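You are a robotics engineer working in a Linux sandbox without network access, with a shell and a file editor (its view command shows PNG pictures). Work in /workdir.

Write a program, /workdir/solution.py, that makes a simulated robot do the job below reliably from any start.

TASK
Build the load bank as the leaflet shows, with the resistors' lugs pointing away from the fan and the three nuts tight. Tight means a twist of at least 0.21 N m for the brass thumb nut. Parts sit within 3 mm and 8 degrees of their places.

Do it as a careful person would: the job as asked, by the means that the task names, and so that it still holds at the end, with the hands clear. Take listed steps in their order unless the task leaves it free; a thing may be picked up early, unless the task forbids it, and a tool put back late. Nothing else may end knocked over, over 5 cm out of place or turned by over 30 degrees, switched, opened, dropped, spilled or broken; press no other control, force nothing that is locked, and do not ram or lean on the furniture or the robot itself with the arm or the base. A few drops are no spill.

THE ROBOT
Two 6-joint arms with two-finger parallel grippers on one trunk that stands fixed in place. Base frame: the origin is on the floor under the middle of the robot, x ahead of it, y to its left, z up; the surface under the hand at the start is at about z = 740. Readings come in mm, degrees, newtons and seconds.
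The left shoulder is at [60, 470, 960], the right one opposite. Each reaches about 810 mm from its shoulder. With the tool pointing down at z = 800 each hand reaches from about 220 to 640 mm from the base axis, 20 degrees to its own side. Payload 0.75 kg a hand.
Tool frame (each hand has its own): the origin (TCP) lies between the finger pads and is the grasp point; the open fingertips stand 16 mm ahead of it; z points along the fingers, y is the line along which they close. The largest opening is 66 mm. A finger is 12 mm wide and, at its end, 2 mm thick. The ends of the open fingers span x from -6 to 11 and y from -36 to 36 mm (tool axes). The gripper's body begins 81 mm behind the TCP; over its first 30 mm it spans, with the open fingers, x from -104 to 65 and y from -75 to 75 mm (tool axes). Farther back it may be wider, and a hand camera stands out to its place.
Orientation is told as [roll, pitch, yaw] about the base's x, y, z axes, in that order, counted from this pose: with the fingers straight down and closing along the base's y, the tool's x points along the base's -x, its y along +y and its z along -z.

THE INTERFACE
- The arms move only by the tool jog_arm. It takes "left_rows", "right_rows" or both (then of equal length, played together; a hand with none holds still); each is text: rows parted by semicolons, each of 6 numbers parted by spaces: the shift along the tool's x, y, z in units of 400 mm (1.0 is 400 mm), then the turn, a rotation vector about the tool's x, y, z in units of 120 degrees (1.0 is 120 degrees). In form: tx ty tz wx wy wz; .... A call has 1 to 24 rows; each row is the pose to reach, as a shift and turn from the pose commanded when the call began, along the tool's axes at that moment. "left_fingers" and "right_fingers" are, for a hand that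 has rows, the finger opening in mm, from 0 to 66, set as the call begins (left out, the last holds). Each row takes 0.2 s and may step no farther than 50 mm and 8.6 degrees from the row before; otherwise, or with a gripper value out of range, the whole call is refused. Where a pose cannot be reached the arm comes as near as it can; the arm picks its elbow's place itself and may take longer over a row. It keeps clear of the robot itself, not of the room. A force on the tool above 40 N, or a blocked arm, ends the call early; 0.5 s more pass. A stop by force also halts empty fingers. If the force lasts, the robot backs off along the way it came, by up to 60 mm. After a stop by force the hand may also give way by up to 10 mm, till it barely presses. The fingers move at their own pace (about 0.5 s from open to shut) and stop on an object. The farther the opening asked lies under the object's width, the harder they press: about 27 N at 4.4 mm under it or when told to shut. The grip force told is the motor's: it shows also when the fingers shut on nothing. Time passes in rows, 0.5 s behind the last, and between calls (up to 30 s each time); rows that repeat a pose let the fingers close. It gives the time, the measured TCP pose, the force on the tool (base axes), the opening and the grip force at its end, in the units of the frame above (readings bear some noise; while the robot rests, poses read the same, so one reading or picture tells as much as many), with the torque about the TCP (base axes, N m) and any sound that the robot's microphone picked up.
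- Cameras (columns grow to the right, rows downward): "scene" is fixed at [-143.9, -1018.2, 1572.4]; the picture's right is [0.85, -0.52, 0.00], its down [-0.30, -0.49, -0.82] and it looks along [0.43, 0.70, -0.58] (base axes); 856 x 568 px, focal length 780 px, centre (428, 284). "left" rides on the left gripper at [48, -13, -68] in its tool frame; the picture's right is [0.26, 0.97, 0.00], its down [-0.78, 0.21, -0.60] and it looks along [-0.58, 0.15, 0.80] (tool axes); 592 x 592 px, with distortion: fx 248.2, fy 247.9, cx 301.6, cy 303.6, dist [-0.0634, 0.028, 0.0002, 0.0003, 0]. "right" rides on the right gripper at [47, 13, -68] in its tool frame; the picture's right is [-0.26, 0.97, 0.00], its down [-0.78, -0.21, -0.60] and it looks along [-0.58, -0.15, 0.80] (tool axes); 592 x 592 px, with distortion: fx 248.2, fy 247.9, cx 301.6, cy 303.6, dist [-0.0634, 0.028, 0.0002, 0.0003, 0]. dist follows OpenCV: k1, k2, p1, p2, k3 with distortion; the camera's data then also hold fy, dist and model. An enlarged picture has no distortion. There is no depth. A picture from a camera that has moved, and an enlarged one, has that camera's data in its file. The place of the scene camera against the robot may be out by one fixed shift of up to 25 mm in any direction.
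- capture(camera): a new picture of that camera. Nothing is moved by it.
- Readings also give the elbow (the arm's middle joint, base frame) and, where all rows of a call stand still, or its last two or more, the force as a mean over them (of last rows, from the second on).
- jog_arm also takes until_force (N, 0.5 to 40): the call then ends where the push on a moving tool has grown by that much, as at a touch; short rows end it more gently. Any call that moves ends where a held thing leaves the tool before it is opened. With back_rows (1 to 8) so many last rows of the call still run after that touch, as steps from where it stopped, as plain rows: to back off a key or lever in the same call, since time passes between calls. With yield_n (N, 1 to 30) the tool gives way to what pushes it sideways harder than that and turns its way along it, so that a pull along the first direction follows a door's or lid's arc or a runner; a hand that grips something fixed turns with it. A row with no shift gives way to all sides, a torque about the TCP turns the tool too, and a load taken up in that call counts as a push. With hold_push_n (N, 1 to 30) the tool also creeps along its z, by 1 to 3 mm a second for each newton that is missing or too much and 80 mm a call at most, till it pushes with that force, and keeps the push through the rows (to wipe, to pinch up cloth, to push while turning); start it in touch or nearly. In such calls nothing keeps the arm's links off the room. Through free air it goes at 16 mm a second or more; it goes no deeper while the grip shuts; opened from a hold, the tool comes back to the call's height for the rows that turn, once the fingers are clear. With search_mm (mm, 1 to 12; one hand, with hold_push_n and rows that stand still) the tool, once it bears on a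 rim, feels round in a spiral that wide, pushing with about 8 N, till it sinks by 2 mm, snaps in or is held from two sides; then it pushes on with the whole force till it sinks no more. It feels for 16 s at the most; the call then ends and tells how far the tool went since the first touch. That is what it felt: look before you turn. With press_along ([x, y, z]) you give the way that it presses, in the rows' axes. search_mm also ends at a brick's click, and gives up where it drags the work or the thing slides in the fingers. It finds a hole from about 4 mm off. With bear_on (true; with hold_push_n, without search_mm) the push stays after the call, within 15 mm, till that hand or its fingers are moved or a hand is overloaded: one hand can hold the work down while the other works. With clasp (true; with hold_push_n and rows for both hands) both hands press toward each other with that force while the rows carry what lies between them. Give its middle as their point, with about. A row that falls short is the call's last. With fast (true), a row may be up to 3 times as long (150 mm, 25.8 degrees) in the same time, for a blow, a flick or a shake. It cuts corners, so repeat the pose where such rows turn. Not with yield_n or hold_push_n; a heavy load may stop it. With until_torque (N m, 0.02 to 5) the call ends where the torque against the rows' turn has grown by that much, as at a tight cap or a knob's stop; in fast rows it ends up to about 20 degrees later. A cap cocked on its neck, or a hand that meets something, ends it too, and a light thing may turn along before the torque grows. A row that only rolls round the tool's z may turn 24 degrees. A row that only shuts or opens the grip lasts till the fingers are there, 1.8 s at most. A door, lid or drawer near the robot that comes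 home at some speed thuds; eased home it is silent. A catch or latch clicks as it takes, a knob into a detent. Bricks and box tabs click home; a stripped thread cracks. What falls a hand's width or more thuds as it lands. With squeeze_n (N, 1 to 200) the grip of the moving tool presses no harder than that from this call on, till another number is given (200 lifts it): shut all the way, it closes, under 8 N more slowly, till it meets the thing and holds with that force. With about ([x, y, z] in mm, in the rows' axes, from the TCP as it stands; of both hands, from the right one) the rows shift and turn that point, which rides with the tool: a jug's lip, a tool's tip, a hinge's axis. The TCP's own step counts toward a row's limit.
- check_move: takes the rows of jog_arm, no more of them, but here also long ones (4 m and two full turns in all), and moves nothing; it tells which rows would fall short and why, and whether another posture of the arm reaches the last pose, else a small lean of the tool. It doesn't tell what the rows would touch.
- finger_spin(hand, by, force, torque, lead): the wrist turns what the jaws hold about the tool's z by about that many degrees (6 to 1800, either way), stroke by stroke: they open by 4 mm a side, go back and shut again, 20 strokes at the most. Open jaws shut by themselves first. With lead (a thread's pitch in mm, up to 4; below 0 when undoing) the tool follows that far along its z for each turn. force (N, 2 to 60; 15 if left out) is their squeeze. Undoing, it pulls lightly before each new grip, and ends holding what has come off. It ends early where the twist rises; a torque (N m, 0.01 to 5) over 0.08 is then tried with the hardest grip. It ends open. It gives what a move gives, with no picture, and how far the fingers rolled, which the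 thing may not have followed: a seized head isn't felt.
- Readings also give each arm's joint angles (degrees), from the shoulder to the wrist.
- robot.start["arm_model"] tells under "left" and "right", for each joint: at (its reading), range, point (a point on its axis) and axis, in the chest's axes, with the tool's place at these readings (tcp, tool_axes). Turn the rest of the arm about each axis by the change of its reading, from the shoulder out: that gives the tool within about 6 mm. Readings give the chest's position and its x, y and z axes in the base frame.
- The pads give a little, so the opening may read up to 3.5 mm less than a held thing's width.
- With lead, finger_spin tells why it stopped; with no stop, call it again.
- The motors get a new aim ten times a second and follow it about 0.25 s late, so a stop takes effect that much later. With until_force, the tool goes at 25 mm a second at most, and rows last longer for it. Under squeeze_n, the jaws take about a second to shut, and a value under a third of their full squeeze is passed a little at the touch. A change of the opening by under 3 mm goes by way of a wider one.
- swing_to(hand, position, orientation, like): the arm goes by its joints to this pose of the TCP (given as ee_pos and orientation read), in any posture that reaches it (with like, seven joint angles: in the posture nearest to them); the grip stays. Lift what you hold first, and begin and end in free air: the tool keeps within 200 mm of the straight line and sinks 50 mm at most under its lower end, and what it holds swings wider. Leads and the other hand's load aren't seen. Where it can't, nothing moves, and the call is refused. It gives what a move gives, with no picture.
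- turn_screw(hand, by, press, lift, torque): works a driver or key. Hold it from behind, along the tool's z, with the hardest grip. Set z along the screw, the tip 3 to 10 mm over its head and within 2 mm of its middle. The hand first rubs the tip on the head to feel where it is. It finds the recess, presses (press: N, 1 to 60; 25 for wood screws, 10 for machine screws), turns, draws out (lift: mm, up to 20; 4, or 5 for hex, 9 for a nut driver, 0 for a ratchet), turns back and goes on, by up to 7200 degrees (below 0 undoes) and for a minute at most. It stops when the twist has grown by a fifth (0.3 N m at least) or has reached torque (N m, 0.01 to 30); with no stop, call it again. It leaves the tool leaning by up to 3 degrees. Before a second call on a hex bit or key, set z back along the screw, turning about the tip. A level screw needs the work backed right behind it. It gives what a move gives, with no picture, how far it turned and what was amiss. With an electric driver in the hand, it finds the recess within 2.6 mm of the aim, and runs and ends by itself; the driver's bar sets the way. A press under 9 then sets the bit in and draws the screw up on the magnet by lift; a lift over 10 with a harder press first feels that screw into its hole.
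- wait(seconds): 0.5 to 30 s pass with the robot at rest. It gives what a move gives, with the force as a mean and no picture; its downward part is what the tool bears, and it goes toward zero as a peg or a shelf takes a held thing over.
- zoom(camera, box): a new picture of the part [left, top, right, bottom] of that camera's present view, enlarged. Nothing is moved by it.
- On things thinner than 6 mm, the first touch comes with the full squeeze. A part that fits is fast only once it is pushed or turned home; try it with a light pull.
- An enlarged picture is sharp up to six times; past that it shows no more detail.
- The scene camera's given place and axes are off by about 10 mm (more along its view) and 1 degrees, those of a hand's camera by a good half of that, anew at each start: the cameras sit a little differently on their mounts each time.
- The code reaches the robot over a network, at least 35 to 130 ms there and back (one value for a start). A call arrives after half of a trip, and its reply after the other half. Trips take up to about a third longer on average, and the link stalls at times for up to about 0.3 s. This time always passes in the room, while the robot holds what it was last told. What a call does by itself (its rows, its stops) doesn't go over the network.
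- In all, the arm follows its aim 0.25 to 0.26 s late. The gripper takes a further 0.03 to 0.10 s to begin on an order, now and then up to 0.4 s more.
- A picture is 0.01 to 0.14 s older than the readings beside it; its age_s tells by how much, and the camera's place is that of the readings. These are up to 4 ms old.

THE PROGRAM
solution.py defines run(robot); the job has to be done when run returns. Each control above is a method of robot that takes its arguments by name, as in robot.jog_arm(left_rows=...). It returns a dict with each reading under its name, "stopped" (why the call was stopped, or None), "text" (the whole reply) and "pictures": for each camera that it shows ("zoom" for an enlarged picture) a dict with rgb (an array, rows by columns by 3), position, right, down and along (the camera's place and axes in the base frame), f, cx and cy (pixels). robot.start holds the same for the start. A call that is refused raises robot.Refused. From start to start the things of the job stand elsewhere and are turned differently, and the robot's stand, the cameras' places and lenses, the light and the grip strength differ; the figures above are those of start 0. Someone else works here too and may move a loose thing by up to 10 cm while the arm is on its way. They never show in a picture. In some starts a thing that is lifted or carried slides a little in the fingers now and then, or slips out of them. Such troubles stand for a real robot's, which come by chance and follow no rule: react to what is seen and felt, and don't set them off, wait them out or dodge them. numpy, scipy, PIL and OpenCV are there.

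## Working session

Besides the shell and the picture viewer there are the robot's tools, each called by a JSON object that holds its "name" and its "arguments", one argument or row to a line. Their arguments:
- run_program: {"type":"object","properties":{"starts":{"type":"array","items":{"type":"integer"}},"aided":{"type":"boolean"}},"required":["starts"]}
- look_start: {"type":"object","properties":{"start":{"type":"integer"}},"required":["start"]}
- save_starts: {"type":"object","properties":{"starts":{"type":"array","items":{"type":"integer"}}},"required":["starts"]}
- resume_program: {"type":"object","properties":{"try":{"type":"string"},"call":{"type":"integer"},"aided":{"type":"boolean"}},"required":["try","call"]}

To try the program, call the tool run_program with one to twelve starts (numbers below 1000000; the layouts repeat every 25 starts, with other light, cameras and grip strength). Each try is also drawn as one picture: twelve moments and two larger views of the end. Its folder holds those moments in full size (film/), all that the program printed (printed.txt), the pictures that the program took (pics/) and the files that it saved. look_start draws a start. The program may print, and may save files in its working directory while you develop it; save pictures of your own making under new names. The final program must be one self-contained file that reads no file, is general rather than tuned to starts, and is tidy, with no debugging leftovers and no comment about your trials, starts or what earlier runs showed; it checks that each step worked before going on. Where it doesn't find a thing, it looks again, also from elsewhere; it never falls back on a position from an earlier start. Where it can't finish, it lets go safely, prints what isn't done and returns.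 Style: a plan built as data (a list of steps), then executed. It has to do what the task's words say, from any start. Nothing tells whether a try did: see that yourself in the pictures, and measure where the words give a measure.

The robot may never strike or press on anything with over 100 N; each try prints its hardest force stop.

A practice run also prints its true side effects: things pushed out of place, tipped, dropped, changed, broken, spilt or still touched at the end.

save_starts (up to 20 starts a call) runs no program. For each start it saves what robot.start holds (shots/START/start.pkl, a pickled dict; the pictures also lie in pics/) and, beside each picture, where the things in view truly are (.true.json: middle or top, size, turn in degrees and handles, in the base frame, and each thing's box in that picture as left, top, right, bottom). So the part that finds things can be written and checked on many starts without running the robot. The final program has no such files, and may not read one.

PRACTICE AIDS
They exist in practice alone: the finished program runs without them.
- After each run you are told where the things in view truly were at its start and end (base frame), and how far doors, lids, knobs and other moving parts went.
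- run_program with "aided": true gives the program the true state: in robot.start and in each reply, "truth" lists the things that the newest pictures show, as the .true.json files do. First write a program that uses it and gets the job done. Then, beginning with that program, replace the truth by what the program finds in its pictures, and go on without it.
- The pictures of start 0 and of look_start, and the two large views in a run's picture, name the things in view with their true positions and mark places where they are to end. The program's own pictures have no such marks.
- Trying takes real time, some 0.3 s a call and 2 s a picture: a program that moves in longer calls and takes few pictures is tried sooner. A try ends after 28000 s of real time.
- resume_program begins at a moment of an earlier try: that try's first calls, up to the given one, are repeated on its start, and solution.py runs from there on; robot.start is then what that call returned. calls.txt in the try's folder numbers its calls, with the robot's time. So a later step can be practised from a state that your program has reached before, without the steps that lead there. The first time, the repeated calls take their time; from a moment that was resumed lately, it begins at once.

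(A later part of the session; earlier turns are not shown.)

```bash
cd /workdir; cat src/35_survey.py src/50_plan.py src/60_steps.py
```

```text
# ======================================================================================
# Finding things: colours in plan views tell where to look closely.
# ======================================================================================

def step_up(x, low, high):
    return np.clip((x - low) / (high - low), 0, 1)


def plan_grid(xs, ys, z, pitch):
    x, y = np.meshgrid(np.arange(*xs, pitch), np.arange(*ys, pitch), indexing="ij")
    return np.stack([x, y, np.full(x.shape, float(z))], -1)


def visible(picture, points):
    return picture.shows(points.reshape(-1, 3), 1).reshape(points.shape[:-1])


def log_colours(picture, points):
    return np.log(sample(picture.rgb, picture.project(points)) + 4.0)


def board_colour(picture, points):
    """The logarithm of the commonest pale green that the picture shows at the points."""
    colours = log_colours(picture, points[visible(picture, points)])
    red, green, blue = colours.T
    colours = colours[(green - red > 0.03) & (2 * green - red - blue > 0.16) & (green > 4.2)]
    return np.median(colours, 0) if len(colours) > 200 else None


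def find_kit(picture):
    """The kit's rough pose: a pale green board, with a hole in it where the base stands."""
    pitch = 5.0
    grid = plan_grid((0, 1000), (-900, 900), 752, pitch)
    colour = board_colour(picture, grid)
    if colour is None:
        return None
    board = 1 - step_up(np.ptp(log_colours(picture, grid) - colour, axis=-1), 0.09, 0.18)
    evidence = ((board - 0.5) * visible(picture, grid)).astype(np.float32)
    best = -np.inf, None
    patch = plan_grid((-300, 301), (-480, 481), 0, pitch)
    for yaw in range(-24, 25, 3):
        local = apply(turn(Z, -yaw), patch)
        local[..., 2] = 0
        edge = BOARD.hulls[0].distance(local + (0, 0, -4))
        plate = (np.abs(local[..., 0]) < 65) & (np.abs(local[..., 1]) < 105)
        kernel = np.where(plate, -2, np.where(edge < 0, 1, np.where(edge < 40, -2, 0)))
        scores = cv2.filter2D(evidence, -1, kernel.astype(np.float32), borderType=cv2.BORDER_CONSTANT)
        index = np.unravel_index(np.argmax(scores), scores.shape)
        if scores[index] > best[0]:
            best = scores[index], shift(grid[index] - 4 * Z) @ turn(Z, yaw)
    return best[1] if best[0] > 1500 else None


def floor_height(points):
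    """Height of the table, board, plate or bar rest that lies under each point."""
    height = np.full(points.shape[:-1], TABLE)
    for hull in [BOARD.hulls[0], BASE.hulls[0], *PEGS.hulls[-2:]]:
        inside = np.all((points[..., :2] > hull.low[:2]) & (points[..., :2] < hull.high[:2]), -1)
        height[inside] = hull.high[2]
    return height


def grounded(shape, T, eye):
    """The pose moved along the line of sight until the shape rests on what is under it."""
    for _ in range(3):
        points = apply(T, shape.points)
        ray = apply(T, shape.middle) - eye
        T = shift(ray * (floor_height(points) - points[:, 2]).max() / ray[2]) @ T
    return T


def spun(pose, yaws):
    return list(turn(Z, np.array(yaws, float)) @ pose)


def ways_to_lie(kind, spot):
    """The turns in which a part may lie at a spot: (shape to look for, turns, slack in tilt)."""
    if kind.name == "tie bar":
        return [(BAR, spun(UPRIGHT, range(0, 180, 6)), 1.5)]
    if kind.name == "fan":
        return [(FAN, spun(kind.rests[0], range(0, 180, 10)), 1.5), (FAN, spun(kind.rests[1], range(0, 90, 10)), 2)]
    if kind.name == "resistor":
        return [(TUBE, [UPRIGHT], 1.5), (TUBE, spun(kind.rests[1], range(0, 180, 10)), 4)]
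    ways = [(kind.shape, [rest], 1.5) for rest in kind.rests[:2]]
    ways.append((kind.shape, spun(kind.rests[2], range(0, 360, 20)), 12))
    for hull in BOARD.hulls[0], BASE.hulls[0]:
        sides = hull.planes[np.abs(hull.planes[:, 2]) < 0.5]
        beyond = sides[:, :3] @ spot + sides[:, 3]
        if abs(beyond.max()) < 26:
            hinge = np.cross(Z, sides[np.argmax(beyond), :3])
            ways += [(kind.shape, [turn(Z, yaw) @ turn(hinge, tilt) @ rest for tilt in (16, 27, 39, 52)
                                   for yaw in (0, -25, 25)], 10) for rest in kind.rests[:2]]
    return ways


class PlanView:
    """A picture laid out on the bench: where it shows neither bare ground nor a known thing."""

    PITCH, CORNER = 2.5, np.array([-229.0, -520.0])

    def __init__(self, picture, board):
        self.picture, self.board = picture, board
        self.grid = plan_grid((self.CORNER[0], 250), (self.CORNER[1], 521), 0, self.PITCH)
        self.seen = visible(picture, self.grid) & (angle_between(picture.eye - self.grid, Z) < 56)
        self.seen &= ~self.shadow(RODS_ALONE, UPRIGHT, 1)
        colours = log_colours(picture, self.grid)
        plate, board = (self.shadow(hull.corners) for hull in (BASE.hulls[0], BOARD.hulls[0]))
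        pegs = self.shadow(PEGS, UPRIGHT, 1)
        self.odd = np.ones(plate.shape, np.float32)
        for ground, tolerance in ((~board, 0.15), (board & ~plate, 0.08), (plate, 0.12)):
            near = cv2.dilate(ground.astype(np.uint8), np.ones((5, 5))) > 0
            if (ground & self.seen).sum() < 150:
                self.seen &= ~near
                continue
            off = colours - np.median(colours[ground & self.seen], 0)
            light = off.mean(-1)
            odd = np.max([step_up(np.ptp(off, axis=-1), tolerance, 2 * tolerance),
                          step_up(-light, 0.55, 0.8), step_up(light, 0.3, 0.5)], 0)
            self.odd[near] = np.minimum(self.odd, odd)[near]
            self.seen &= ~(pegs & near & (light < -0.2) & (off[..., 0] - off[..., 1] < 0.6))
        leaflet = self.grid[..., 0] > 178
        self.odd[leaflet] *= 0.7
        self.fresh = cv2.morphologyEx(self.odd * (self.seen & ~leaflet), cv2.MORPH_OPEN, np.ones((4, 4)))

    def shadow(self, shape, T=None, grow=0):
        """The cells that a shape in a pose hides, or the hull of some points."""
        mask, eye = np.zeros(self.grid.shape[:2], np.uint8), self.picture.eye
        for points in [shape] if T is None else [apply(T, hull.corners) for hull in shape.hulls]:
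            ground = eye[:2] + (points - eye)[:, :2] * eye[2] / np.maximum(eye[2] - points[:, 2:], 5)
            cells = ((ground - self.CORNER) / self.PITCH).round().astype(np.int32)[:, ::-1]
            cv2.fillConvexPoly(mask, cv2.convexHull(cells), 1)
        return cv2.dilate(mask, np.ones((2 * grow + 1,) * 2)) > 0

    def presence(self, thing):
        """How plainly something stands where the thing's top should be; None if out of view."""
        corners = thing.corners
        if thing.shape is RESISTOR and thing.pose[2, 2] > 0.9:
            corners = corners[corners[:, 2] > corners[:, 2].max() - 4]
        top = self.shadow(corners)
        seen = top & self.seen & (self.grid[..., 0] < 178)
        return self.odd[seen].mean() if seen.sum() > max(60, 0.6 * top.sum()) else None

    def cover(self, thing):
        self.seen &= ~self.shadow(thing.shape, thing.pose, 2)

    def index(self, spot):
        return tuple(((spot[:2] - self.CORNER) / self.PITCH).round().astype(int))

    def next_spot(self, centre, radius):
        """The middle of the plainest patch within a radius that is not yet accounted for."""
        patches = cv2.GaussianBlur(self.fresh * self.seen, (0, 0), 8 / self.PITCH)
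        patches[norm(self.grid[..., :2] - centre[:2], axis=-1) > radius] = 0
        index = np.unravel_index(np.argmax(patches), patches.shape)
        if patches[index] < 0.33:
            return None
        self.fresh[norm(self.grid - self.grid[index], axis=-1) < 20] = 0
        return self.grid[index]

    def lay(self, shape, T, spot):
        """Slides a turned shape about over a spot. Gives the mean evidence under it where that
        is best (below nought for bare ground), and its pose there."""
        eye, evidence = self.picture.eye, np.pad((1.6 * self.odd - 0.6) * self.seen, 100)
        T, score = shift(spot - apply(T, shape.middle)) @ T, -1
        for _ in range(1 + (shape.radius > 25)):
            T = grounded(shape, T, eye)
            cells = np.argwhere(self.shadow(apply(T, shape.corners)))
            if len(cells) < 20:
                return -1, T
            cells = cells[np.linspace(0, len(cells) - 1, min(len(cells), 170)).astype(int)]
            steps = np.clip(self.index(spot) - cells, -99, 99)
            under = cells + steps[:, None] + 100
            scores = evidence[under[..., 0], under[..., 1]].mean(1)
            score, step = scores.max(), steps[np.argmax(scores)]
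            T = shift(*step * self.PITCH * (1 - apply(T, shape.middle)[2] / eye[2]), 0) @ T
        return score, grounded(shape, T, eye)

    def guesses(self, kind, spot):
        """For each way in which a kind of part fits the patch at a spot: shape, poses, slack."""
        found, eye = [], self.picture.eye
        for shape, turns, slack in ways_to_lie(kind, spot):
            laid = sorted((self.lay(shape, T, spot) for T in turns), key=lambda option: -option[0])
            poses = [T for score, T in laid[:8 if shape.radius > 25 else 18] if score > 0.4]
            if shape is TUBE and len(turns) == 1:  # a standing tube mirrors the board; its end shows
                poses += [grounded(shape, shift(spot + (eye - spot) * z / eye[2] - z * Z), eye) for z in (90, 60, 30)]
            if poses:
                found.append((shape, poses, slack))
        return found


def fit_resting(picture, shape, guesses, slack, reach):
    """The best fit of a shape that rests on the ground near one of the guessed poses."""
    prior = information(8, 8, 1.5 + slack / 12, slack, slack, 12)
    best = Fit(guesses[0])
    for _, T in scan(picture, shape, guesses, reach, reach / 12)[:3]:
        T = grounded(shape, T, picture.eye)
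        best = max(best, fit_shape([(picture, shape)], T, T, prior, (4,) + FINE), key=lambda fit: fit.quality)
    return best


def looks_like(kind, picture, T, board):
    """Whether the colours inside a fitted outline, against the board's, suit the kind."""
    points = apply(T, 0.8 * kind.shape.points + 0.2 * kind.shape.middle)
    seen = picture.shows(points)
    if seen.mean() < 0.55:
        return False
    colours = log_colours(picture, points[seen]) - board
    warmth, light = colours[:, 0] - colours[:, 2], np.median(colours.mean(1))
    return {"tie bar": np.median(colours[:, 0] - colours[:, 1]) > 0.7,
            "fan": light < -0.15 and np.percentile(warmth, 85) < 0.35,
            "bush": light > -0.3 and np.percentile(warmth, 70) < 0.32,
            "nut": np.percentile(warmth, 85) > (0.7 if light < 0.1 else 0.2)}.get(kind.name, True)


def identify(view, picture, spot):
    """The part that a close picture shows at a spot of the plan view, or None."""
    for names in ("tie bar", "resistor", "fan"), ("bush", "nut"):
        found = []
        for kind in (KINDS[name] for name in names):
            for shape, poses, slack in view.guesses(kind, spot):
                fit = fit_resting(picture, shape, poses, slack, 18 if shape.radius > 25 else 12)
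                if fit.quality > kind.plain and fit.count > 45 and looks_like(kind, picture, fit.pose, view.board):
                    found.append((fit.quality - kind.plain - 0.05 * (slack > 3), kind, fit.pose))
        if found:
            _, kind, pose = max(found, key=lambda option: option[0])
            return Thing(kind, levelled(kind, grounded(kind.shape, pose, picture.eye)))
    return None


def levelled(kind, T):
    """The pose, set straight about the part's middle if it is nearly one of its rests."""
    for rest in kind.rests:
        if angle_between(T[2, :3], rest[2, :3]) < 6:
            return about(apply(T, kind.shape.middle), swing(T[:3, :3] @ rest[2, :3], Z)) @ T
    return T


def find_lugs(picture, T):
    """A tube's pose turned about its axis to where the lugs show, and by how much that is
    plainer than any other turn."""
    scored = scan(picture, LUGS, list(T @ turn(Z, np.arange(0, 360, 5.0))), 0, 0.4)
    if not scored:
        return T, 0.0
    best = scored[0][1]
    rivals = [score for score, U in scored if angle_between(U[:3, 0], best[:3, 0]) > 22]
    return best, scored[0][0] - max(rivals, default=0)


def tube_redness(picture, T):
    """Red against green on the side of a tube that faces the camera, and how squarely it does."""
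    eye = apply(inv(T), picture.eye) - (0, 0, TUBE_HEIGHT / 2)
    turns = turn(Z, heading(eye) + np.linspace(-35, 35, 8))
    points = apply(T @ turns, [(16, 0, z) for z in range(20, 71, 5)]).reshape(-1, 3)
    seen = picture.shows(points)
    if seen.mean() < 0.5:
        return 0.0, 0.0
    colours = log_colours(picture, points[seen])
    return np.median(colours[:, 0] - colours[:, 1]), norm(unit(eye)[:2])


# ======================================================================================
# Planning: which hand takes a part how, and whether it has to be set down on the way.
# ======================================================================================

def gap(shape, T, other, U):
    """Distance between two shapes in their poses, as far as it is under 30 mm."""
    least = 30.0
    for a, b, M in ((shape, other, inv(T) @ U), (other, shape, inv(U) @ T)):
        points = apply(M, b.points)
        points = points[np.all((points > a.low - least) & (points < a.high + least), 1)]
        if len(points):
            least = min(least, a.distance(points).min())
    return least


class Space:
    """What stands in the way of an arm, leaving out some things."""

    def __init__(self, things, without=()):
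        self.solids = [(BASE, UPRIGHT), (PEGS, UPRIGHT)] + [
            (thing.shape, thing.pose) for thing in things if thing not in without]

    def around(self, shape, T, skip=0):
        middle = apply(T, shape.middle)
        return min([gap(shape, T, other, U) for other, U in self.solids[skip:]
                    if norm(apply(U, other.middle) - middle) < shape.radius + other.radius + 30] + [30])

    def room(self, arm, T, width, q):
        """Clearance of the hand and forearm; the fingertips may come nearer to the ground."""
        hand = hand_shape(round(width), arm.camera_y)
        forearm = inv(arm.deviation.frame) @ links(arm.name, q)[3]
        ground = ROOM.distance(np.r_[apply(T, hand.corners), apply(forearm, FOREARM_SHAPE.corners)])
        return min(self.around(hand, T), self.around(FOREARM_SHAPE, forearm), 2 + 4 * ground.min())


def lean_of(T):
    return angle_between(T[..., :3, 2], -Z)


class Station:
    """A pose in which a part is taken or left, and how high the hand goes straight up from it."""

    def __init__(self, pose, rise=45.0, cost=0.0, margin=16, seat=False):
        self.pose, self.rise, self.cost, self.margin, self.seat = pose, rise, cost, margin, seat


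class Leg:
    """One carry: an arm takes a thing with one of its kind's grasps and brings it to a station."""

    def __init__(self, arm, thing, grasp, station, opening, cost):
        self.arm, self.thing, self.station, self.opening, self.cost = arm, thing, station, opening, cost
        self.index, self.grasp, self.width = grasp, thing.kind.grasps[grasp], thing.kind.widths[grasp]


class Planner:
    """Finds the cheapest chain of carries that brings a thing to one of the goal stations."""

    CARRY = 2.5

    def __init__(self, arms, things, thing, failures=()):
        self.arms, self.thing, self.kind, self.failures = list(arms), thing, thing.kind, failures
        self.space = Space(things, [thing])

    def estimate(self, stations):
        """Costs by station, arm and grasp, as far as reach and posture tell them, and a key
        for each station and grasp that is the same where the hand's way is the same."""
        poses, rises = np.array([s.pose for s in stations]), np.array([s.rise for s in stations])
        down = -np.einsum("si,gi->sg", poses[:, 2, :3], self.kind.grasps[:, :3, 2])
        skew = np.abs(np.einsum("si,gi->sg", poses[:, 2, :3], self.kind.grasps[:, :3, 1]))
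        s, g = np.nonzero((down > np.cos(np.radians(68))) & (skew < 0.2) & self.kind.usable)
        tools = poses[s] @ self.kind.grasps[g]
        marks = np.c_[place(tools), 50 * tools[:, :3, 0], 50 * tools[:, :3, 2], rises[s], self.kind.widths[g]]
        _, some, key = np.unique((marks + 0.13).round() @ np.sqrt(np.arange(2, 13) ** 2 + 1),
                                 return_index=True, return_inverse=True)
        keys = np.full(down.shape, -1)
        keys[s, g] = key
        common = (np.square(lean_of(tools) / 55) + 4 * skew[s, g] + self.kind.costs[g] / 2
                  + np.array([station.cost for station in stations])[s])
        for failed in self.failures:
            apart = norm(place(tools) - place(failed), axis=1) + 0.7 * norm(rotvec(tools @ inv(failed)), axis=1)
            common += 1.5 * np.exp(-np.square(apart / 25))
        ends = tools[some], shift(np.outer(rises[s][some], Z)) @ tools[some]
        costs = np.full((len(stations), len(self.arms), len(self.kind.grasps)), np.inf, np.float32)
        for a, arm in enumerate(self.arms):
            low, high = (strain(joint_angles(arm.name, arm.deviation.frame @ T)) for T in ends)
            costs[s, a, g] = common + np.maximum(low, high)[key]
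        return costs, keys

    def surcharge(self, station, arm, g):
        """What a closer look adds to the estimate (infinite where the hand has no room), and
        how far the fingers may open there."""
        heights = np.linspace(0, station.rise, int(station.rise / 16) + 2)
        tools = shift(np.outer(heights, Z)) @ station.pose @ self.kind.grasps[g]
        qs = arm.joints(tools)
        best = np.inf, OPEN
        for margin in sorted({station.margin, 8}, reverse=True):
            opening, room = min(OPEN, self.kind.widths[g] + margin), 30 * np.isfinite(strain(qs)).all()
            for T, q in zip(tools, qs):
                room = min(room, self.space.room(arm, T, opening, q)) if room > 2 else room
            if room > 2 and best[0] > 0.4:
                cost = 0.4 * (margin < station.margin) + 1.2 * step_up(-room, -10, -2) ** 2
                best = min(best, (cost, opening))
        return best

    def solve(self, goals, stops=(), limit=np.inf):
        """The first leg of the best chain that costs less than the limit, or None."""
        stations = [Station(self.thing.pose, self.thing.rise), *goals, *stops]
        (costs, keys), openings = self.estimate(stations), {}
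        for _ in range(2500):
            total, chain = self.best_chain(costs, 1 + len(goals))
            if total >= limit:
                break
            fresh = [(s, a, g) for s, a, g in chain if (keys[s, g], a) not in openings]
            if not fresh:
                (_, a, g), (s, _, _) = chain[:2]
                return Leg(self.arms[a], self.thing, g, stations[s], openings[keys[0, g], a], total)
            for s, a, g in fresh:
                if (keys[s, g], a) not in openings:
                    extra, openings[keys[s, g], a] = self.surcharge(stations[s], self.arms[a], g)
                    costs[:, a][keys == keys[s, g]] += extra
                    if np.isinf(extra):
                        break
        return None

    def best_chain(self, costs, first):
        """Cost and nodes (station, arm, grasp) of the best chain with up to two stops."""
        flat = costs.reshape(len(costs), -1)
        goals, stops = flat[1:first], flat[first:]
        to_go = [goals.min(0)]
        at_stop = []
        for _ in range(2 if len(stops) else 0):
            at_stop.append((stops + to_go[-1]).min(1) + self.CARRY)
            to_go.append((stops + at_stop[-1][:, None]).min(0))
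        totals = flat[0] + np.array(to_go)
        level, hold = np.unravel_index(np.argmin(totals), totals.shape)
        total, nodes = totals[level, hold], [(0, hold)]
        for k in reversed(range(level)):
            stop = np.argmin(stops[:, hold] + at_stop[k])
            nodes.append((first + stop, hold))
            hold = np.argmin(stops[stop] + to_go[k])
            nodes.append((first + stop, hold))
        nodes.append((1 + np.argmin(goals[:, hold]), hold))
        return total, [(s, *divmod(hold, costs.shape[2])) for s, hold in nodes]

    def free_spots(self, count):
        """Open places on the board, well apart, the roomiest and most central first."""
        grid = plan_grid((-150, 101), (-340, 341), 0, 15).reshape(-1, 3)
        solid = np.concatenate([apply(T, shape.points) for shape, T in self.space.solids])
        need = self.kind.shape.radius * (self.kind.name == "tie bar") + 30
        distance = np.array([(norm(solid[:, :2] - p[:2], axis=1) - 0.2 * solid[:, 2]).min() for p in grid])
        middle = place(inv(self.arms[0].deviation.frame) @ shift(360, 0, 750))
        worth = np.minimum(distance - min(need, 50), 25) - norm(grid - middle, axis=1) / 12
        spots = []
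        for k in np.argsort(-worth):
            if distance[k] > 24 and all(norm(grid[k] - p) > 75 for p in spots):
                spots.append(grid[k])
        return spots[:count]

    def stops(self, rests, count):
        """Stations at which the thing can be set down to be taken anew."""
        found = []
        for spot, rest, yaw in itertools.product(self.free_spots(count), rests, range(0, 360, 30)):
            pose = shift(spot) @ turn(Z, yaw) @ rest
            corners = apply(pose, self.kind.shape.corners)
            room = self.space.around(self.kind.shape, pose)
            if room > 10 and corners[:, 0].min() > BOARD_X[0] - 15:
                found.append(Station(pose, cost=0.3 * (1 - room / 30) + (lean_of(rest) % 180 > 1)))
        return found

    def level_rests(self, *poses):
        """The rests that need little or no turning over from one of the poses."""
        angles = [min(angle_between(rest[2, :3], T[2, :3]) for T in poses) for rest in self.kind.rests]
        return [rest for rest, angle in zip(self.kind.rests, angles) if angle <= max(30, min(angles))]

    def aside(self, avoid=()):
        """A carry that takes the thing out of the way, to a place well off some points."""
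        stops = [stop for stop in self.stops(self.level_rests(self.thing.pose), 10)
                 if all(norm((place(stop.pose) - point)[:2]) > 110 for point in avoid)]
        return self.solve(stops) if stops else None

    def drop_off(self, leg):
        """A station at which the thing can be left as the leg's hand holds it, or None."""
        stops = self.stops(self.kind.rests, 6)
        costs = self.estimate(stops)[0][:, self.arms.index(leg.arm), leg.index] if stops else []
        return next((stops[k] for k in np.argsort(costs) if np.isfinite(costs[k])
                     and self.surcharge(stops[k], leg.arm, leg.index)[0] < 1), None)

    def plan(self, goals):
        direct = self.solve(goals)
        if direct is not None and direct.cost < self.CARRY + 1:
            return direct
        limit = np.inf if direct is None else direct.cost
        level = self.level_rests(self.thing.pose, goals[0].pose)
        return (self.solve(goals, self.stops(level, 5), limit) or direct
                or self.solve(goals, self.stops(self.kind.rests, 8)))


# ======================================================================================
# The job, as the leaflet shows it.
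# ======================================================================================

class Step:
    """A part and its seat; the turns about the upright that suit it there; the height at which
    its underside meets the rod or pocket that leads it in; how far over its seat it may be let
    go; the redness of the resistor that is meant; and whether it is then screwed tight."""

    def __init__(self, title, kind, seat, yaws, entry=ROD_TOP, drops=(0,), redness=None, tighten=False):
        self.title, self.kind, self.seat, self.yaws = title, KINDS[kind], seat, yaws
        self.entry, self.drops, self.redness, self.tighten = entry, drops, redness, tighten
        self.floor = apply(seat, self.kind.shape.corners)[:, 2].min()
        self.mouth = apply(inv(seat), np.r_[place(seat)[:2], self.floor])

    def seats(self):
        return [nudge(self.seat, (0, 0, 0, 0, 0, yaw)) for yaw in self.yaws]

    def goals(self):
        return [Station(up(drop, seat), self.entry - self.floor - drop + 14, drop / 40, 8, seat=True)
                for seat in self.seats() for drop in self.drops]

    def miss(self, pose):
        """How far a part in a pose has its mouth beside and above its seat, and is turned."""
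        off = apply(pose, self.mouth) - apply(self.seat, self.mouth)
        turned = angle_between(pose[:3, 2], self.seat[:3, 2])
        if self.yaws is not AROUND:
            turned = min(norm(rotvec(pose @ inv(seat))) for seat in self.seats())
        return norm(off[:2]), off[2], turned

    def is_met_by(self, pose):
        """Whether a part is in its seat; for a nut, on its thread."""
        beside, above, turned = self.miss(pose)
        return beside < 3 and -3.5 < above < (12 if self.tighten else 3.5) and turned < (9 if self.tighten else 5.5)


def on_rod(y, z, pose=UPRIGHT):
    return shift(ROD_X, y, z) @ pose


TUBE_FOOT = PLATE + FLANGE
BAR_FOOT = TUBE_FOOT + TUBE_HEIGHT + FLANGE
RODS = dict(zip(("left", "middle", "right"), ROD_Y))
TUBES = {"left": ("green", -1.0), "middle": ("brown", 1.0), "right": ("black", 0.05)}
STEPS = (
    [Step("fan in its pocket", "fan", shift(POCKET_X, 0, PLATE), (0, 180), entry=POCKET_TOP + 10)]
    + [Step(f"lower bush on the {rod} rod", "bush", on_rod(y, PLATE), AROUND, drops=(0, 14, 28, 42))
       for rod, y in RODS.items()]
    + [Step(f"{colour} resistor on the {rod} rod", "resistor", on_rod(RODS[rod], TUBE_FOOT, turn(Z, 180)),
            (0,), redness=redness) for rod, (colour, redness) in TUBES.items()]
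    + [Step(f"upper bush on the {rod} rod", "bush", on_rod(y, BAR_FOOT, turn(X, 180)), AROUND)
       for rod, y in RODS.items()]
    + [Step("tie bar over the rods", "tie bar", on_rod(0, BAR_FOOT), (0, 180))]
    + [Step(f"nut tight on the {rod} rod", "nut", on_rod(y, BAR_FOOT + BAR_HEIGHT), AROUND, drops=(8,),
            tighten=True) for rod, y in RODS.items()])
```

```bash
cd /workdir; cat src/40_arm.py dev/logs.py
```

```text
# ======================================================================================
# The arms. Their joints are soft and stick, and their readings are some millimetres and
# degrees off; both are learnt as the work goes on.
# ======================================================================================

SHOULDER = {"left": np.array([60.0, 470, 960]), "right": np.array([60.0, -470, 960])}
UPPER_ARM, FOREARM, HAND = np.array([60.0, 0, 300]), 300.0, 199.7
JOINT_LOW = np.array([-170, -98, 22, -130, 9, -170])
JOINT_HIGH = np.array([170, 68, 160, 130, 122, 170])
EASY = np.array([10, 8, 22, 10, 16, 25])


def links(name, q):
    """The frames of the six joints and of the tool, in the robot's base frame."""
    q = np.moveaxis(np.asarray(q, float), -1, 0)
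    steps = [shift(SHOULDER[name]) @ turn(Z, q[0]), turn(Y, q[1]),
             shift(UPPER_ARM) @ turn(Y, q[2] - 90), shift(FOREARM * X) @ turn(X, q[3]),
             turn(Y, q[4]), turn(X, q[5]), shift(HAND * X) @ turn(Y, 90)]
    return list(itertools.accumulate(steps, np.matmul))


def jacobian(name, q):
    """The tool's twist for one degree of each joint."""
    *frames, tool = links(name, q)
    axes = np.stack([F[..., :3, k] for F, k in zip(frames, (2, 1, 1, 0, 1, 0))], -1)
    levers = np.stack([place(tool) - place(F) for F in frames], -1)
    return np.concatenate([np.radians(np.cross(axes, levers, axis=-2)), axes], -2)


def joint_angles(name, T):
    """Inverse kinematics, with the elbow up. Past its reach the arm is told as straight."""
    wrist = place(T) - HAND * T[..., :3, 2] - SHOULDER[name]
    span, upper = norm(wrist, axis=-1), norm(UPPER_ARM)
    crank = np.degrees(np.arctan2(UPPER_ARM[0], UPPER_ARM[2]))
    raised = np.clip((upper ** 2 + span ** 2 - FOREARM ** 2) / (2 * upper * span), -1, 1)
    bent = np.clip((span ** 2 - upper ** 2 - FOREARM ** 2) / (2 * upper * FOREARM), -1, 1)
    waist = heading(wrist)
    shoulder = angle_between(wrist, Z) - np.degrees(np.arccos(raised)) - crank
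    elbow = np.degrees(np.arccos(bent)) + crank
    w, p = np.radians(waist), np.radians(shoulder + elbow - 90)
    across = np.stack([-np.sin(w), np.cos(w), 0 * w], -1)
    along = np.stack([np.cos(w) * np.cos(p), np.sin(w) * np.cos(p), -np.sin(p)], -1)
    x, y, z = (T[..., :3, k] for k in range(3))
    wrist = [np.arctan2(dot(across, z), dot(np.cross(across, along), z)),
             np.arccos(np.clip(dot(along, z), -1, 1)), np.arctan2(dot(along, y), -dot(along, x))]
    return np.stack([waist, shoulder, elbow, *np.degrees(wrist)], -1)


def strain(q):
    """How awkward a posture is: nought well inside the joints' ranges, infinite outside."""
    room = np.minimum(q - JOINT_LOW, JOINT_HIGH - q)
    return np.where(room.min(-1) < 0, np.inf, (np.maximum(1 - room / EASY, 0) ** 2).sum(-1)
                    + np.square(q[..., 3] / 110))


def camera_pose(data):
    u, _, v = np.linalg.svd(np.c_[data["right"], data["down"], data["along"]])
    T = shift(data["position"])
    T[:3, :3] = u @ v
    return T


class Deviation:
    """Kalman filter for the true tool pose in the kit frame, against the pose that is read.
    Its state: a twist of the kit's frame, six joint offsets, four sags, a twist of the tool,
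    and a rest that drifts as the arm moves."""

    PRIOR = np.r_[[30, 30, 4, 0.2, 0.2, 4], [1.5, 2, 2, 2, 2, 2.5], [0.7] * 4,
                  [0.7, 0.7, 0.7, 0.3, 0.3, 0.3], [0.8, 0.8, 0.8, 0.2, 0.2, 0.2]]

    def __init__(self, name, frame):
        self.name, self.frame, self.q = name, frame, np.zeros(6)
        self.state, self.covariance = np.zeros(len(self.PRIOR)), np.diag(self.PRIOR ** 2)

    def basis(self, q):
        """The tool's twist (robot axes) for a unit of each state."""
        J, tool = jacobian(self.name, q), links(self.name, q)[-1]
        sags = J[..., 1:5] * J[..., 2:3, 1:5] / (8, 5, 3, 3)
        return np.concatenate([carried(place(tool) - place(self.frame)), J, sags, both(tool),
                               np.broadcast_to(np.eye(6), J.shape)], -1)

    def true(self, reading):
        twist = self.basis(joint_angles(self.name, reading)) @ self.state
        return inv(self.frame) @ nudge(reading, twist)

    def joints(self, T):
        """The joint readings at which the tool truly is at T."""
        goal = self.frame @ T
        q = joint_angles(self.name, goal)
        for _ in range(3):
            q = joint_angles(self.name, nudge(goal, -self.basis(q) @ self.state))
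        return q

    def drift(self, q):
        kept = np.exp(-norm((q - self.q) * (1, 1, 1, 0.5, 0.5, 0.2)) / 40)
        scale = np.r_[np.ones(len(self.state) - 6), np.full(6, kept)]
        self.state, self.q = self.state * scale, q
        self.covariance = (self.covariance * np.outer(scale, scale)
                           + np.diag((1 - scale ** 2) * self.PRIOR ** 2))

    def effect(self):
        """How the kit seems to shift in the hand's camera for a unit of each state."""
        lever = place(self.frame) - place(links(self.name, self.q)[-1])
        return -both(self.frame).T @ carried(lever) @ self.basis(self.q)

    def update(self, fit):
        H = self.effect()
        self.covariance = inv(inv(self.covariance) + H.T @ fit.info @ H)
        pull = fit.info @ difference(fit.pose, np.eye(4)) + fit.pull
        self.state = self.state + self.covariance @ H.T @ pull
        self.frame, self.state[:6] = nudge(self.frame, -self.state[:6]), 0


class Stopped(Exception):
    """A move was cut short, as by a bump."""


class Slipped(Stopped):
    """What the hand held has left it."""


class Arm:
    """One arm with its hand and camera. Poses given to it and by it are true tool poses in the
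    kit frame; `command` and `reading` alone are in the robot's own terms."""

    STILL = np.array([0.02, 0.03, 0.03, 0.06, 0.06, 0.1])
    SCATTER = np.array([0.1, 0.15, 0.17, 0.13, 0.15, 0.15])

    def __init__(self, cell, name):
        self.cell, self.name = cell, name
        self.side = 1 if name == "left" else -1
        self.camera_y = -14 * self.side
        self.deviation = Deviation(name, np.eye(4))
        self.command = None
        self.mount = inv(self.reading) @ camera_pose(cell.last["pictures"][name])
        self.lens = Picture(cell.last["pictures"][name], self.mount)
        self.way = np.zeros(6)
        self.held = self.in_hand = self.held_width = self.board = None

    # ---- readings

    def read(self, key):
        return self.cell.last[f"{self.name}_{key}"]

    @property
    def reading(self):
        T = shift(self.read("ee_pos"))
        T[:3, :3] = Rotation.from_euler("xyz", self.read("orientation"), degrees=True).as_matrix()
        return T @ DOWN

    @property
    def q(self):
        return joint_angles(self.name, self.reading)

    @property
    def width(self):
        return self.read("width")

    @property
    def pose(self):
        return self.deviation.true(self.reading)

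    @property
    def twist(self):
        """The torque against a clockwise roll, with the roll joint's friction in it."""
        return -np.dot(self.read("wrist_torque"), self.reading[:3, 2])

    def joints(self, T):
        return self.deviation.joints(T)

    # ---- motion

    def friction(self, q):
        """Middle and half width of the band by which each joint's command leads its reading."""
        lever = np.abs(jacobian(self.name, q)[2])
        return (np.array([0, -0.163 * lever[1], -0.07 * lever[2], 0, -0.03 * lever[4], 0]),
                np.array([0.15, 0.46 + 0.083 * lever[1], 0.48, 0.25, 0.3, 0.2]))

    def jog(self, commands, fingers=None, **options):
        """Plays command poses, one a row."""
        rows = []
        for T in commands:
            before = rows[-1] if rows else self.commanded()
            step = difference(T, before)
            roll = norm(step[:3]) + norm(np.cross(step[3:], T[:3, 2])) < 1e-6
            n = int(max(norm(step[:3]) / 48, norm(step[3:]) / (23.5 if roll else 8.3))) + 1
            rows += list(between(before, T, np.arange(1, n + 1) / n))
        if fingers is not None:
            options[f"{self.name}_fingers"] = float(np.clip(fingers, 0, OPEN))
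        size = -(-len(rows) // -(-len(rows) // 24))
        for i in range(0, len(rows), size):
            part = inv(self.command) @ np.array(rows[i:i + size])
            numbers = np.c_[place(part) / 400, rotvec(part) / 120]
            text = "; ".join(" ".join(f"{x:.6f}" for x in row) for row in numbers)
            reply = self.cell.call("jog_arm", **{f"{self.name}_rows": text}, **options)
            self.deviation.drift(self.q)
            self.command = rows[i:i + size][-1]
            if reply["stopped"]:
                for arm in self.cell.arms:
                    arm.command = None
            if self.held is not None and self.width < self.held_width - 9:
                raise Slipped(f"the {self.held.kind.name} slipped out of the fingers")
            if reply["stopped"]:
                raise Stopped(reply["stopped"])

    def commanded(self):
        """The pose that the arm was last told. A stop changes it, so then it is told anew."""
        if self.command is None:
            self.set_command(self.q + self.friction(self.q)[0])
        return self.command

    def roll(self, angle):
        """Turns the hand clockwise by its last joint alone."""
        n = int(abs(angle) / 23) + 1
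        self.jog(self.commanded() @ turn(Z, np.arange(1, n + 1) * angle / n))

    def follow(self, path, **options):
        """Takes the joints along a path, leading each by its friction."""
        self.commanded()
        commands, before = [], self.q
        for q in path:
            self.way = np.clip(self.way + (q - before) / self.STILL / 2, -1, 1)
            middle, half = self.friction(q)
            commands.append(links(self.name, q + middle + half * self.way)[-1])
            before = q
        self.jog(commands, **options)
        self.cell.note("follow", self, goal=path[-1], way=self.way.copy())

    def lengths(self, path):
        """How long each stretch of a joint path is, with turns counted like millimetres."""
        steps = np.diff(path, axis=0)
        twists = np.einsum("nij,nj->ni", jacobian(self.name, path[:-1] + steps / 2), steps)
        return np.max([norm(twists[:, :3], axis=1), 4.2 * norm(twists[:, 3:], axis=1),
                       6 * np.abs(steps[:, :3]).max(1)], 0) + 1e-6

    def spaced(self, corners, step, ease=False):
        """Points along a joint path, about a step (mm) apart."""
        gone = np.r_[0, np.cumsum(self.lengths(corners))]
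        n = int(gone[-1] / step) + 1
        marks = gone[-1] * (eased(n) if ease else np.linspace(0, 1, n + 1))
        return np.stack([np.interp(marks, gone, joint) for joint in corners.T], 1)

    def sweep(self, q, **options):
        """Goes to the joint angles on the straight way between them."""
        self.follow(self.spaced(np.array([self.q, q]), 32, ease=True), **options)

    def line(self, T, step=10.0, **options):
        """Takes the tool straight to T, by up to step (mm) a row."""
        twist = difference(T, self.pose)
        n = int(max(norm(twist[:3]), 3 * norm(twist[3:])) / step) + 1
        self.follow(self.joints(between(self.pose, T, eased(n))), **options)

    def settle(self, T, slack, point=GRIP, tries=6):
        """Trims the tool onto T until a point that it carries is within the slack (a twist, in
        kit axes). Each trim is left to the joints that are likely to do it best."""
        extra = np.zeros(6)
        for attempt in range(tries + 1):
            q, pose = self.q, self.pose
            scale = carried(pose[:3, :3] @ point) / np.array(slack)[:, None]
            error = scale @ difference(T, pose)
            if np.abs(error).max() < 1 or attempt == tries:
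                break
            J = scale @ both(self.deviation.frame).T @ jacobian(self.name, q)
            options = []
            for used in itertools.product((0, 1), repeat=6):
                A = J * used
                step = np.linalg.solve(A.T @ A + 1e-3 * np.eye(6), A.T @ error)
                options.append((norm(error - A @ step) ** 2 + norm(A * self.SCATTER) ** 2 + 9 * (sum(used) == 0),
                                tuple(step)))
            step = np.array(min(options)[1])
            self.trim(step, extra)
            stuck = (self.q - q) * np.sign(step) < 0.3 * np.abs(step)
            extra = np.where(stuck, extra + 0.07, 0)
        return np.abs(error).max()

    def trim(self, step, extra=0.0, rows=3):
        """Moves some joints by a little, while the others rest in the middle of their band."""
        self.commanded()
        q = self.q
        middle, half = self.friction(q)
        self.way = np.sign(step)
        aims = q + middle + self.way * (half + extra) + np.outer(np.arange(1, rows + 1) / rows, step)
        self.jog(links(self.name, aims)[-1])
        self.cell.note("trim", self, before=q, step=step, extra=extra)

    def plunge(self, depth):
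        """A short way down by the one or two joints that do it most nearly straight."""
        J = both(self.deviation.frame).T @ jacobian(self.name, self.q)
        weights = np.array([1, 1, 1, 0.5, 0.5, 0.5])
        options = []
        for used in ([1], [1, 4], [1, 2], [1, 2, 4]):
            step = np.zeros(6)
            step[used] = np.linalg.lstsq(J[:, used] * weights[:, None], -depth * np.eye(6)[2], rcond=None)[0]
            miss = (J @ step * weights)[[0, 1, 3, 4]]
            options.append((norm(miss) ** 2 + norm((J * self.SCATTER)[:2, used]) ** 2, tuple(step)))
        before = self.pose
        self.trim(np.array(min(options)[1]), rows=2 + int(depth / 3))
        self.cell.note("plunge", self, moved=difference(self.pose, before))

    def set_command(self, q):
        """Swings to the joint angles, which makes the commanded pose known again."""
        T = links(self.name, q)[-1]
        angles = Rotation.from_matrix((T @ DOWN)[:3, :3]).as_euler("xyz", degrees=True)
        try:
            self.cell.call("swing_to", hand=self.name, position=place(T).tolist(), orientation=angles.tolist())
        except self.cell.robot.Refused:
            T = self.reading
        self.command, self.way = T, np.zeros(6)

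    def fingers(self, width, rows=2):
        self.jog([self.commanded()] * rows, fingers=width)

    # ---- pictures

    def picture(self, box=None):
        if box is None:
            data = self.cell.call("capture", camera=self.name)["pictures"][self.name]
        else:
            data = self.cell.call("zoom", camera=self.name, box=[int(b) for b in box])["pictures"]["zoom"]
        self.cell.note("picture", self, data=data)
        return self.aimed(Picture(data, self.mount))

    def close_up(self, points, margin):
        """An enlarged picture that holds the points and a margin (mm), or None if it cannot."""
        self.lens.pose = self.pose @ self.mount
        u = self.lens.project(points)
        rim = margin * self.lens.scale(points.mean(0))
        low, high = np.maximum(u.min(0) - rim, 0), np.minimum(u.max(0) + rim, self.lens.size - 1)
        if (high - low).min() < 12:
            return None
        half = np.clip((high - low).max() / 2, 45, self.lens.size.min() / 2 - 1)
        middle = np.clip((low + high) / 2, half, self.lens.size - 1 - half)
        return self.picture(np.r_[middle - half, middle + half])

    def aimed(self, picture, subject=None):
        """Gives the newest picture its camera's pose, and what may hide its subject."""
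        pose = self.pose
        if self.held is not None:
            self.held.pose = pose @ self.in_hand
        picture.pose = pose @ self.mount
        picture.blockers = [(fingers(self.width), pose, 1.5)] + [
            (thing.shape, thing.pose, 1.5 if thing.step or thing is self.held else 4)
            for thing in self.cell.things if thing is not subject]
        if subject is not None:
            picture.blockers.append((RODS_ALONE, UPRIGHT, 0.7))
        return picture

    def register(self, picture, shape=KIT, rough=False):
        """Learns from the kit in the picture where the tool truly is. Tells whether it could.
        Given the base alone, it allows for that having slid a little on the board."""
        self.deviation.drift(self.q)
        if shape is BASE:
            self.deviation.covariance[[0, 1, 5], [0, 1, 5]] += np.square([1.2, 1.2, 0.3])
        self.aimed(picture)
        H = self.deviation.effect()
        prior = inv(H @ self.deviation.covariance @ H.T)
        home = np.eye(4)
        trials = [(home, ROUGH[-1:]), (home, ROUGH[-4:])]
        if rough:
            trials += [(shift(x, y, 0) @ turn(Z, yaw), ROUGH) for yaw in (0, -4, 4)
                       for y in (0, -25, 25, -50, 50) for x in (0, -25, 25)]
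        fit = Fit(home)
        for start, reaches in trials:
            if fit.quality < 0.82:
                other = fit_shape([(picture, shape)], start, home, prior, reaches + FINE)
                fit = max(fit, other, key=lambda f: f.quality)
        self.cell.note("register", self, quality=fit.quality, count=fit.count, fit=fit.pose)
        if fit.quality < 0.62 or fit.count < 24:
            return False
        self.deviation.update(fit)
        self.aimed(picture)
        return True

    def calibrate_camera(self):
        """Finds where the camera sits against the fingers, from their outlines."""
        views = []
        for width in (18, 42, OPEN):
            self.fingers(width)
            picture = self.picture((130, 160, 470, 500))
            picture.pose, picture.blockers = self.mount, []
            views.append((picture, fingers(self.width)))
        best = Fit(np.eye(4))
        for picture, shape in views[::-1]:
            ahead = [shift(self.mount[:3, 2] * d) for d in np.arange(-12, 12.1, 1.5)]
            for _, T in scan(picture, shape, ahead, 15, 0.7, self.mount[:3, :2].T)[:2]:
                fit = fit_shape(views, T, np.eye(4), information(6, 6, 6, 0.7, 0.7, 0.7))
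                best = max(best, fit, key=lambda f: f.quality)
        if best.quality > 0.5:
            self.mount = inv(best.pose) @ self.mount
        return best.quality


def eased(n):
    """Fractions of a way that begins and ends gently, in about n steps."""
    steps = np.minimum(np.minimum(np.arange(1, n + 3), np.arange(n + 2, 0, -1)), 2.5) if n > 1 else np.ones(1)
    return np.cumsum(steps) / steps.sum()

import pickle,time,traceback,base64
np.set_printoptions(precision=2,suppress=True,linewidth=200)
LOG=[]; TAG=['']; CALLS=[0]; _call=Cell.call
def _note(s,kind,arm,**k):
    d=arm.deviation
    if kind=='step': TAG[0]=k['title']; save_state(s,'%02d'%[x.title for x in STEPS].index(k['title']),k['title'])
    if kind=='picture': k['data']=dict(k['data'],rgb=None,jpg=cv2.imencode('.jpg',np.asarray(k['data']['rgb'],np.uint8),[1,88,cv2.IMWRITE_JPEG_SAMPLING_FACTOR,cv2.IMWRITE_JPEG_SAMPLING_FACTOR_444])[1].tobytes())
    if kind=='leg': k['things']=[(t.kind.name,t.pose,t.step is not None) for t in s.things]
    LOG.append(dict(kind=kind,tag=TAG[0],h=arm.name,t=s.last['clock'],call=CALLS[0],reading=arm.reading,command=arm.command,mount=arm.mount,w=arm.width,F=arm.read('force'),M=arm.read('wrist_torque'),pose=arm.pose,frame=d.frame,truth=s.last.get('truth') if kind=='picture' else None,**k))
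Cell.note=_note
def _counted(s,control,**k):
    CALLS[0]+=1; r=_call(s,control,**k); t=r.get('text','')
    if r.get('stopped') or 'sound' in t or 'heard' in t: LOG.append(dict(kind='event',tag=TAG[0],h='-',t=r['clock'],call=CALLS[0],what=str(r.get('stopped'))[:160]+'|'+' '.join(l for l in t.split('\n') if 'sound' in l or 'heard' in l)[:90]))
    return r
Cell.call=_counted
def save_state(c,name,title):
    st=dict(call=CALLS[0],active=c.active and c.active.name,title=title,tight=c.tight,failures=c.failures,looks=c.looks,in_reach=list(c.in_reach),
      things=[(t.kind.name,t.pose,None if t.step is None else STEPS.index(t.step),t.lugs,t.tints) for t in c.things],
      arms={a.name:dict(dev=dict(a.deviation.__dict__),mount=a.mount,command=a.command,way=a.way,board=a.board,lens={k:v for k,v in c.robot.start['pictures'][a.name].items() if k!='rgb'}) for a in c.arms})
    pickle.dump(st,open('state_%s.pkl'%name,'wb'))
def restore(robot,st):
    CALLS[0]=st['call']
    robot.start['pictures']={h:dict(a['lens'],rgb=np.zeros((592,592,3),np.uint8)) for h,a in st['arms'].items()}
    c=Builder(robot); c.tight,c.failures,c.looks=st['tight'],st['failures'],st['looks']; c.in_reach=dict.fromkeys(st['in_reach'])
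    for k,p,s,lugs,tints in st['things']: t=Thing(KINDS[k],p); t.step=None if s is None else STEPS[s]; t.lugs,t.tints=lugs,tints; c.things.append(t)
    for a in c.arms:
        d=st['arms'][a.name]; a.deviation.__dict__.update(d['dev']); a.mount,a.command,a.way,a.board=d['mount'],d['command'],d['way'],d['board']
        if st['active']==a.name: c.active=a
    return c
_run=run
def run(robot):
    try:
        if 'STATE' in globals():
            st=pickle.loads(base64.b64decode(STATE)); c=restore(robot,st); k=[x.title for x in STEPS].index(st['title'])
            try:
                for step in STEPS[k:k+globals().get('COUNT',99)]: c.do(step)
            except Stuck as e: print('stuck',e)
            c.finish()
        else: _run(robot)
    except Exception: print(traceback.format_exc()[-700:])
    finally:
        pickle.dump(LOG,open('log.pkl','wb'))
        print('steps',[int(e['t']) for e in LOG if e['kind']=='step'],'legs',sum(e['kind']=='leg' for e in LOG),'events',[(int(e['t']),e['what'][:14]+e['what'][e['what'].index('|'):][:22]) for e in LOG if e['kind']=='event'][:8],'nuts',[round(float(e['best']),2) for e in LOG if e['kind']=='nut done'])
```

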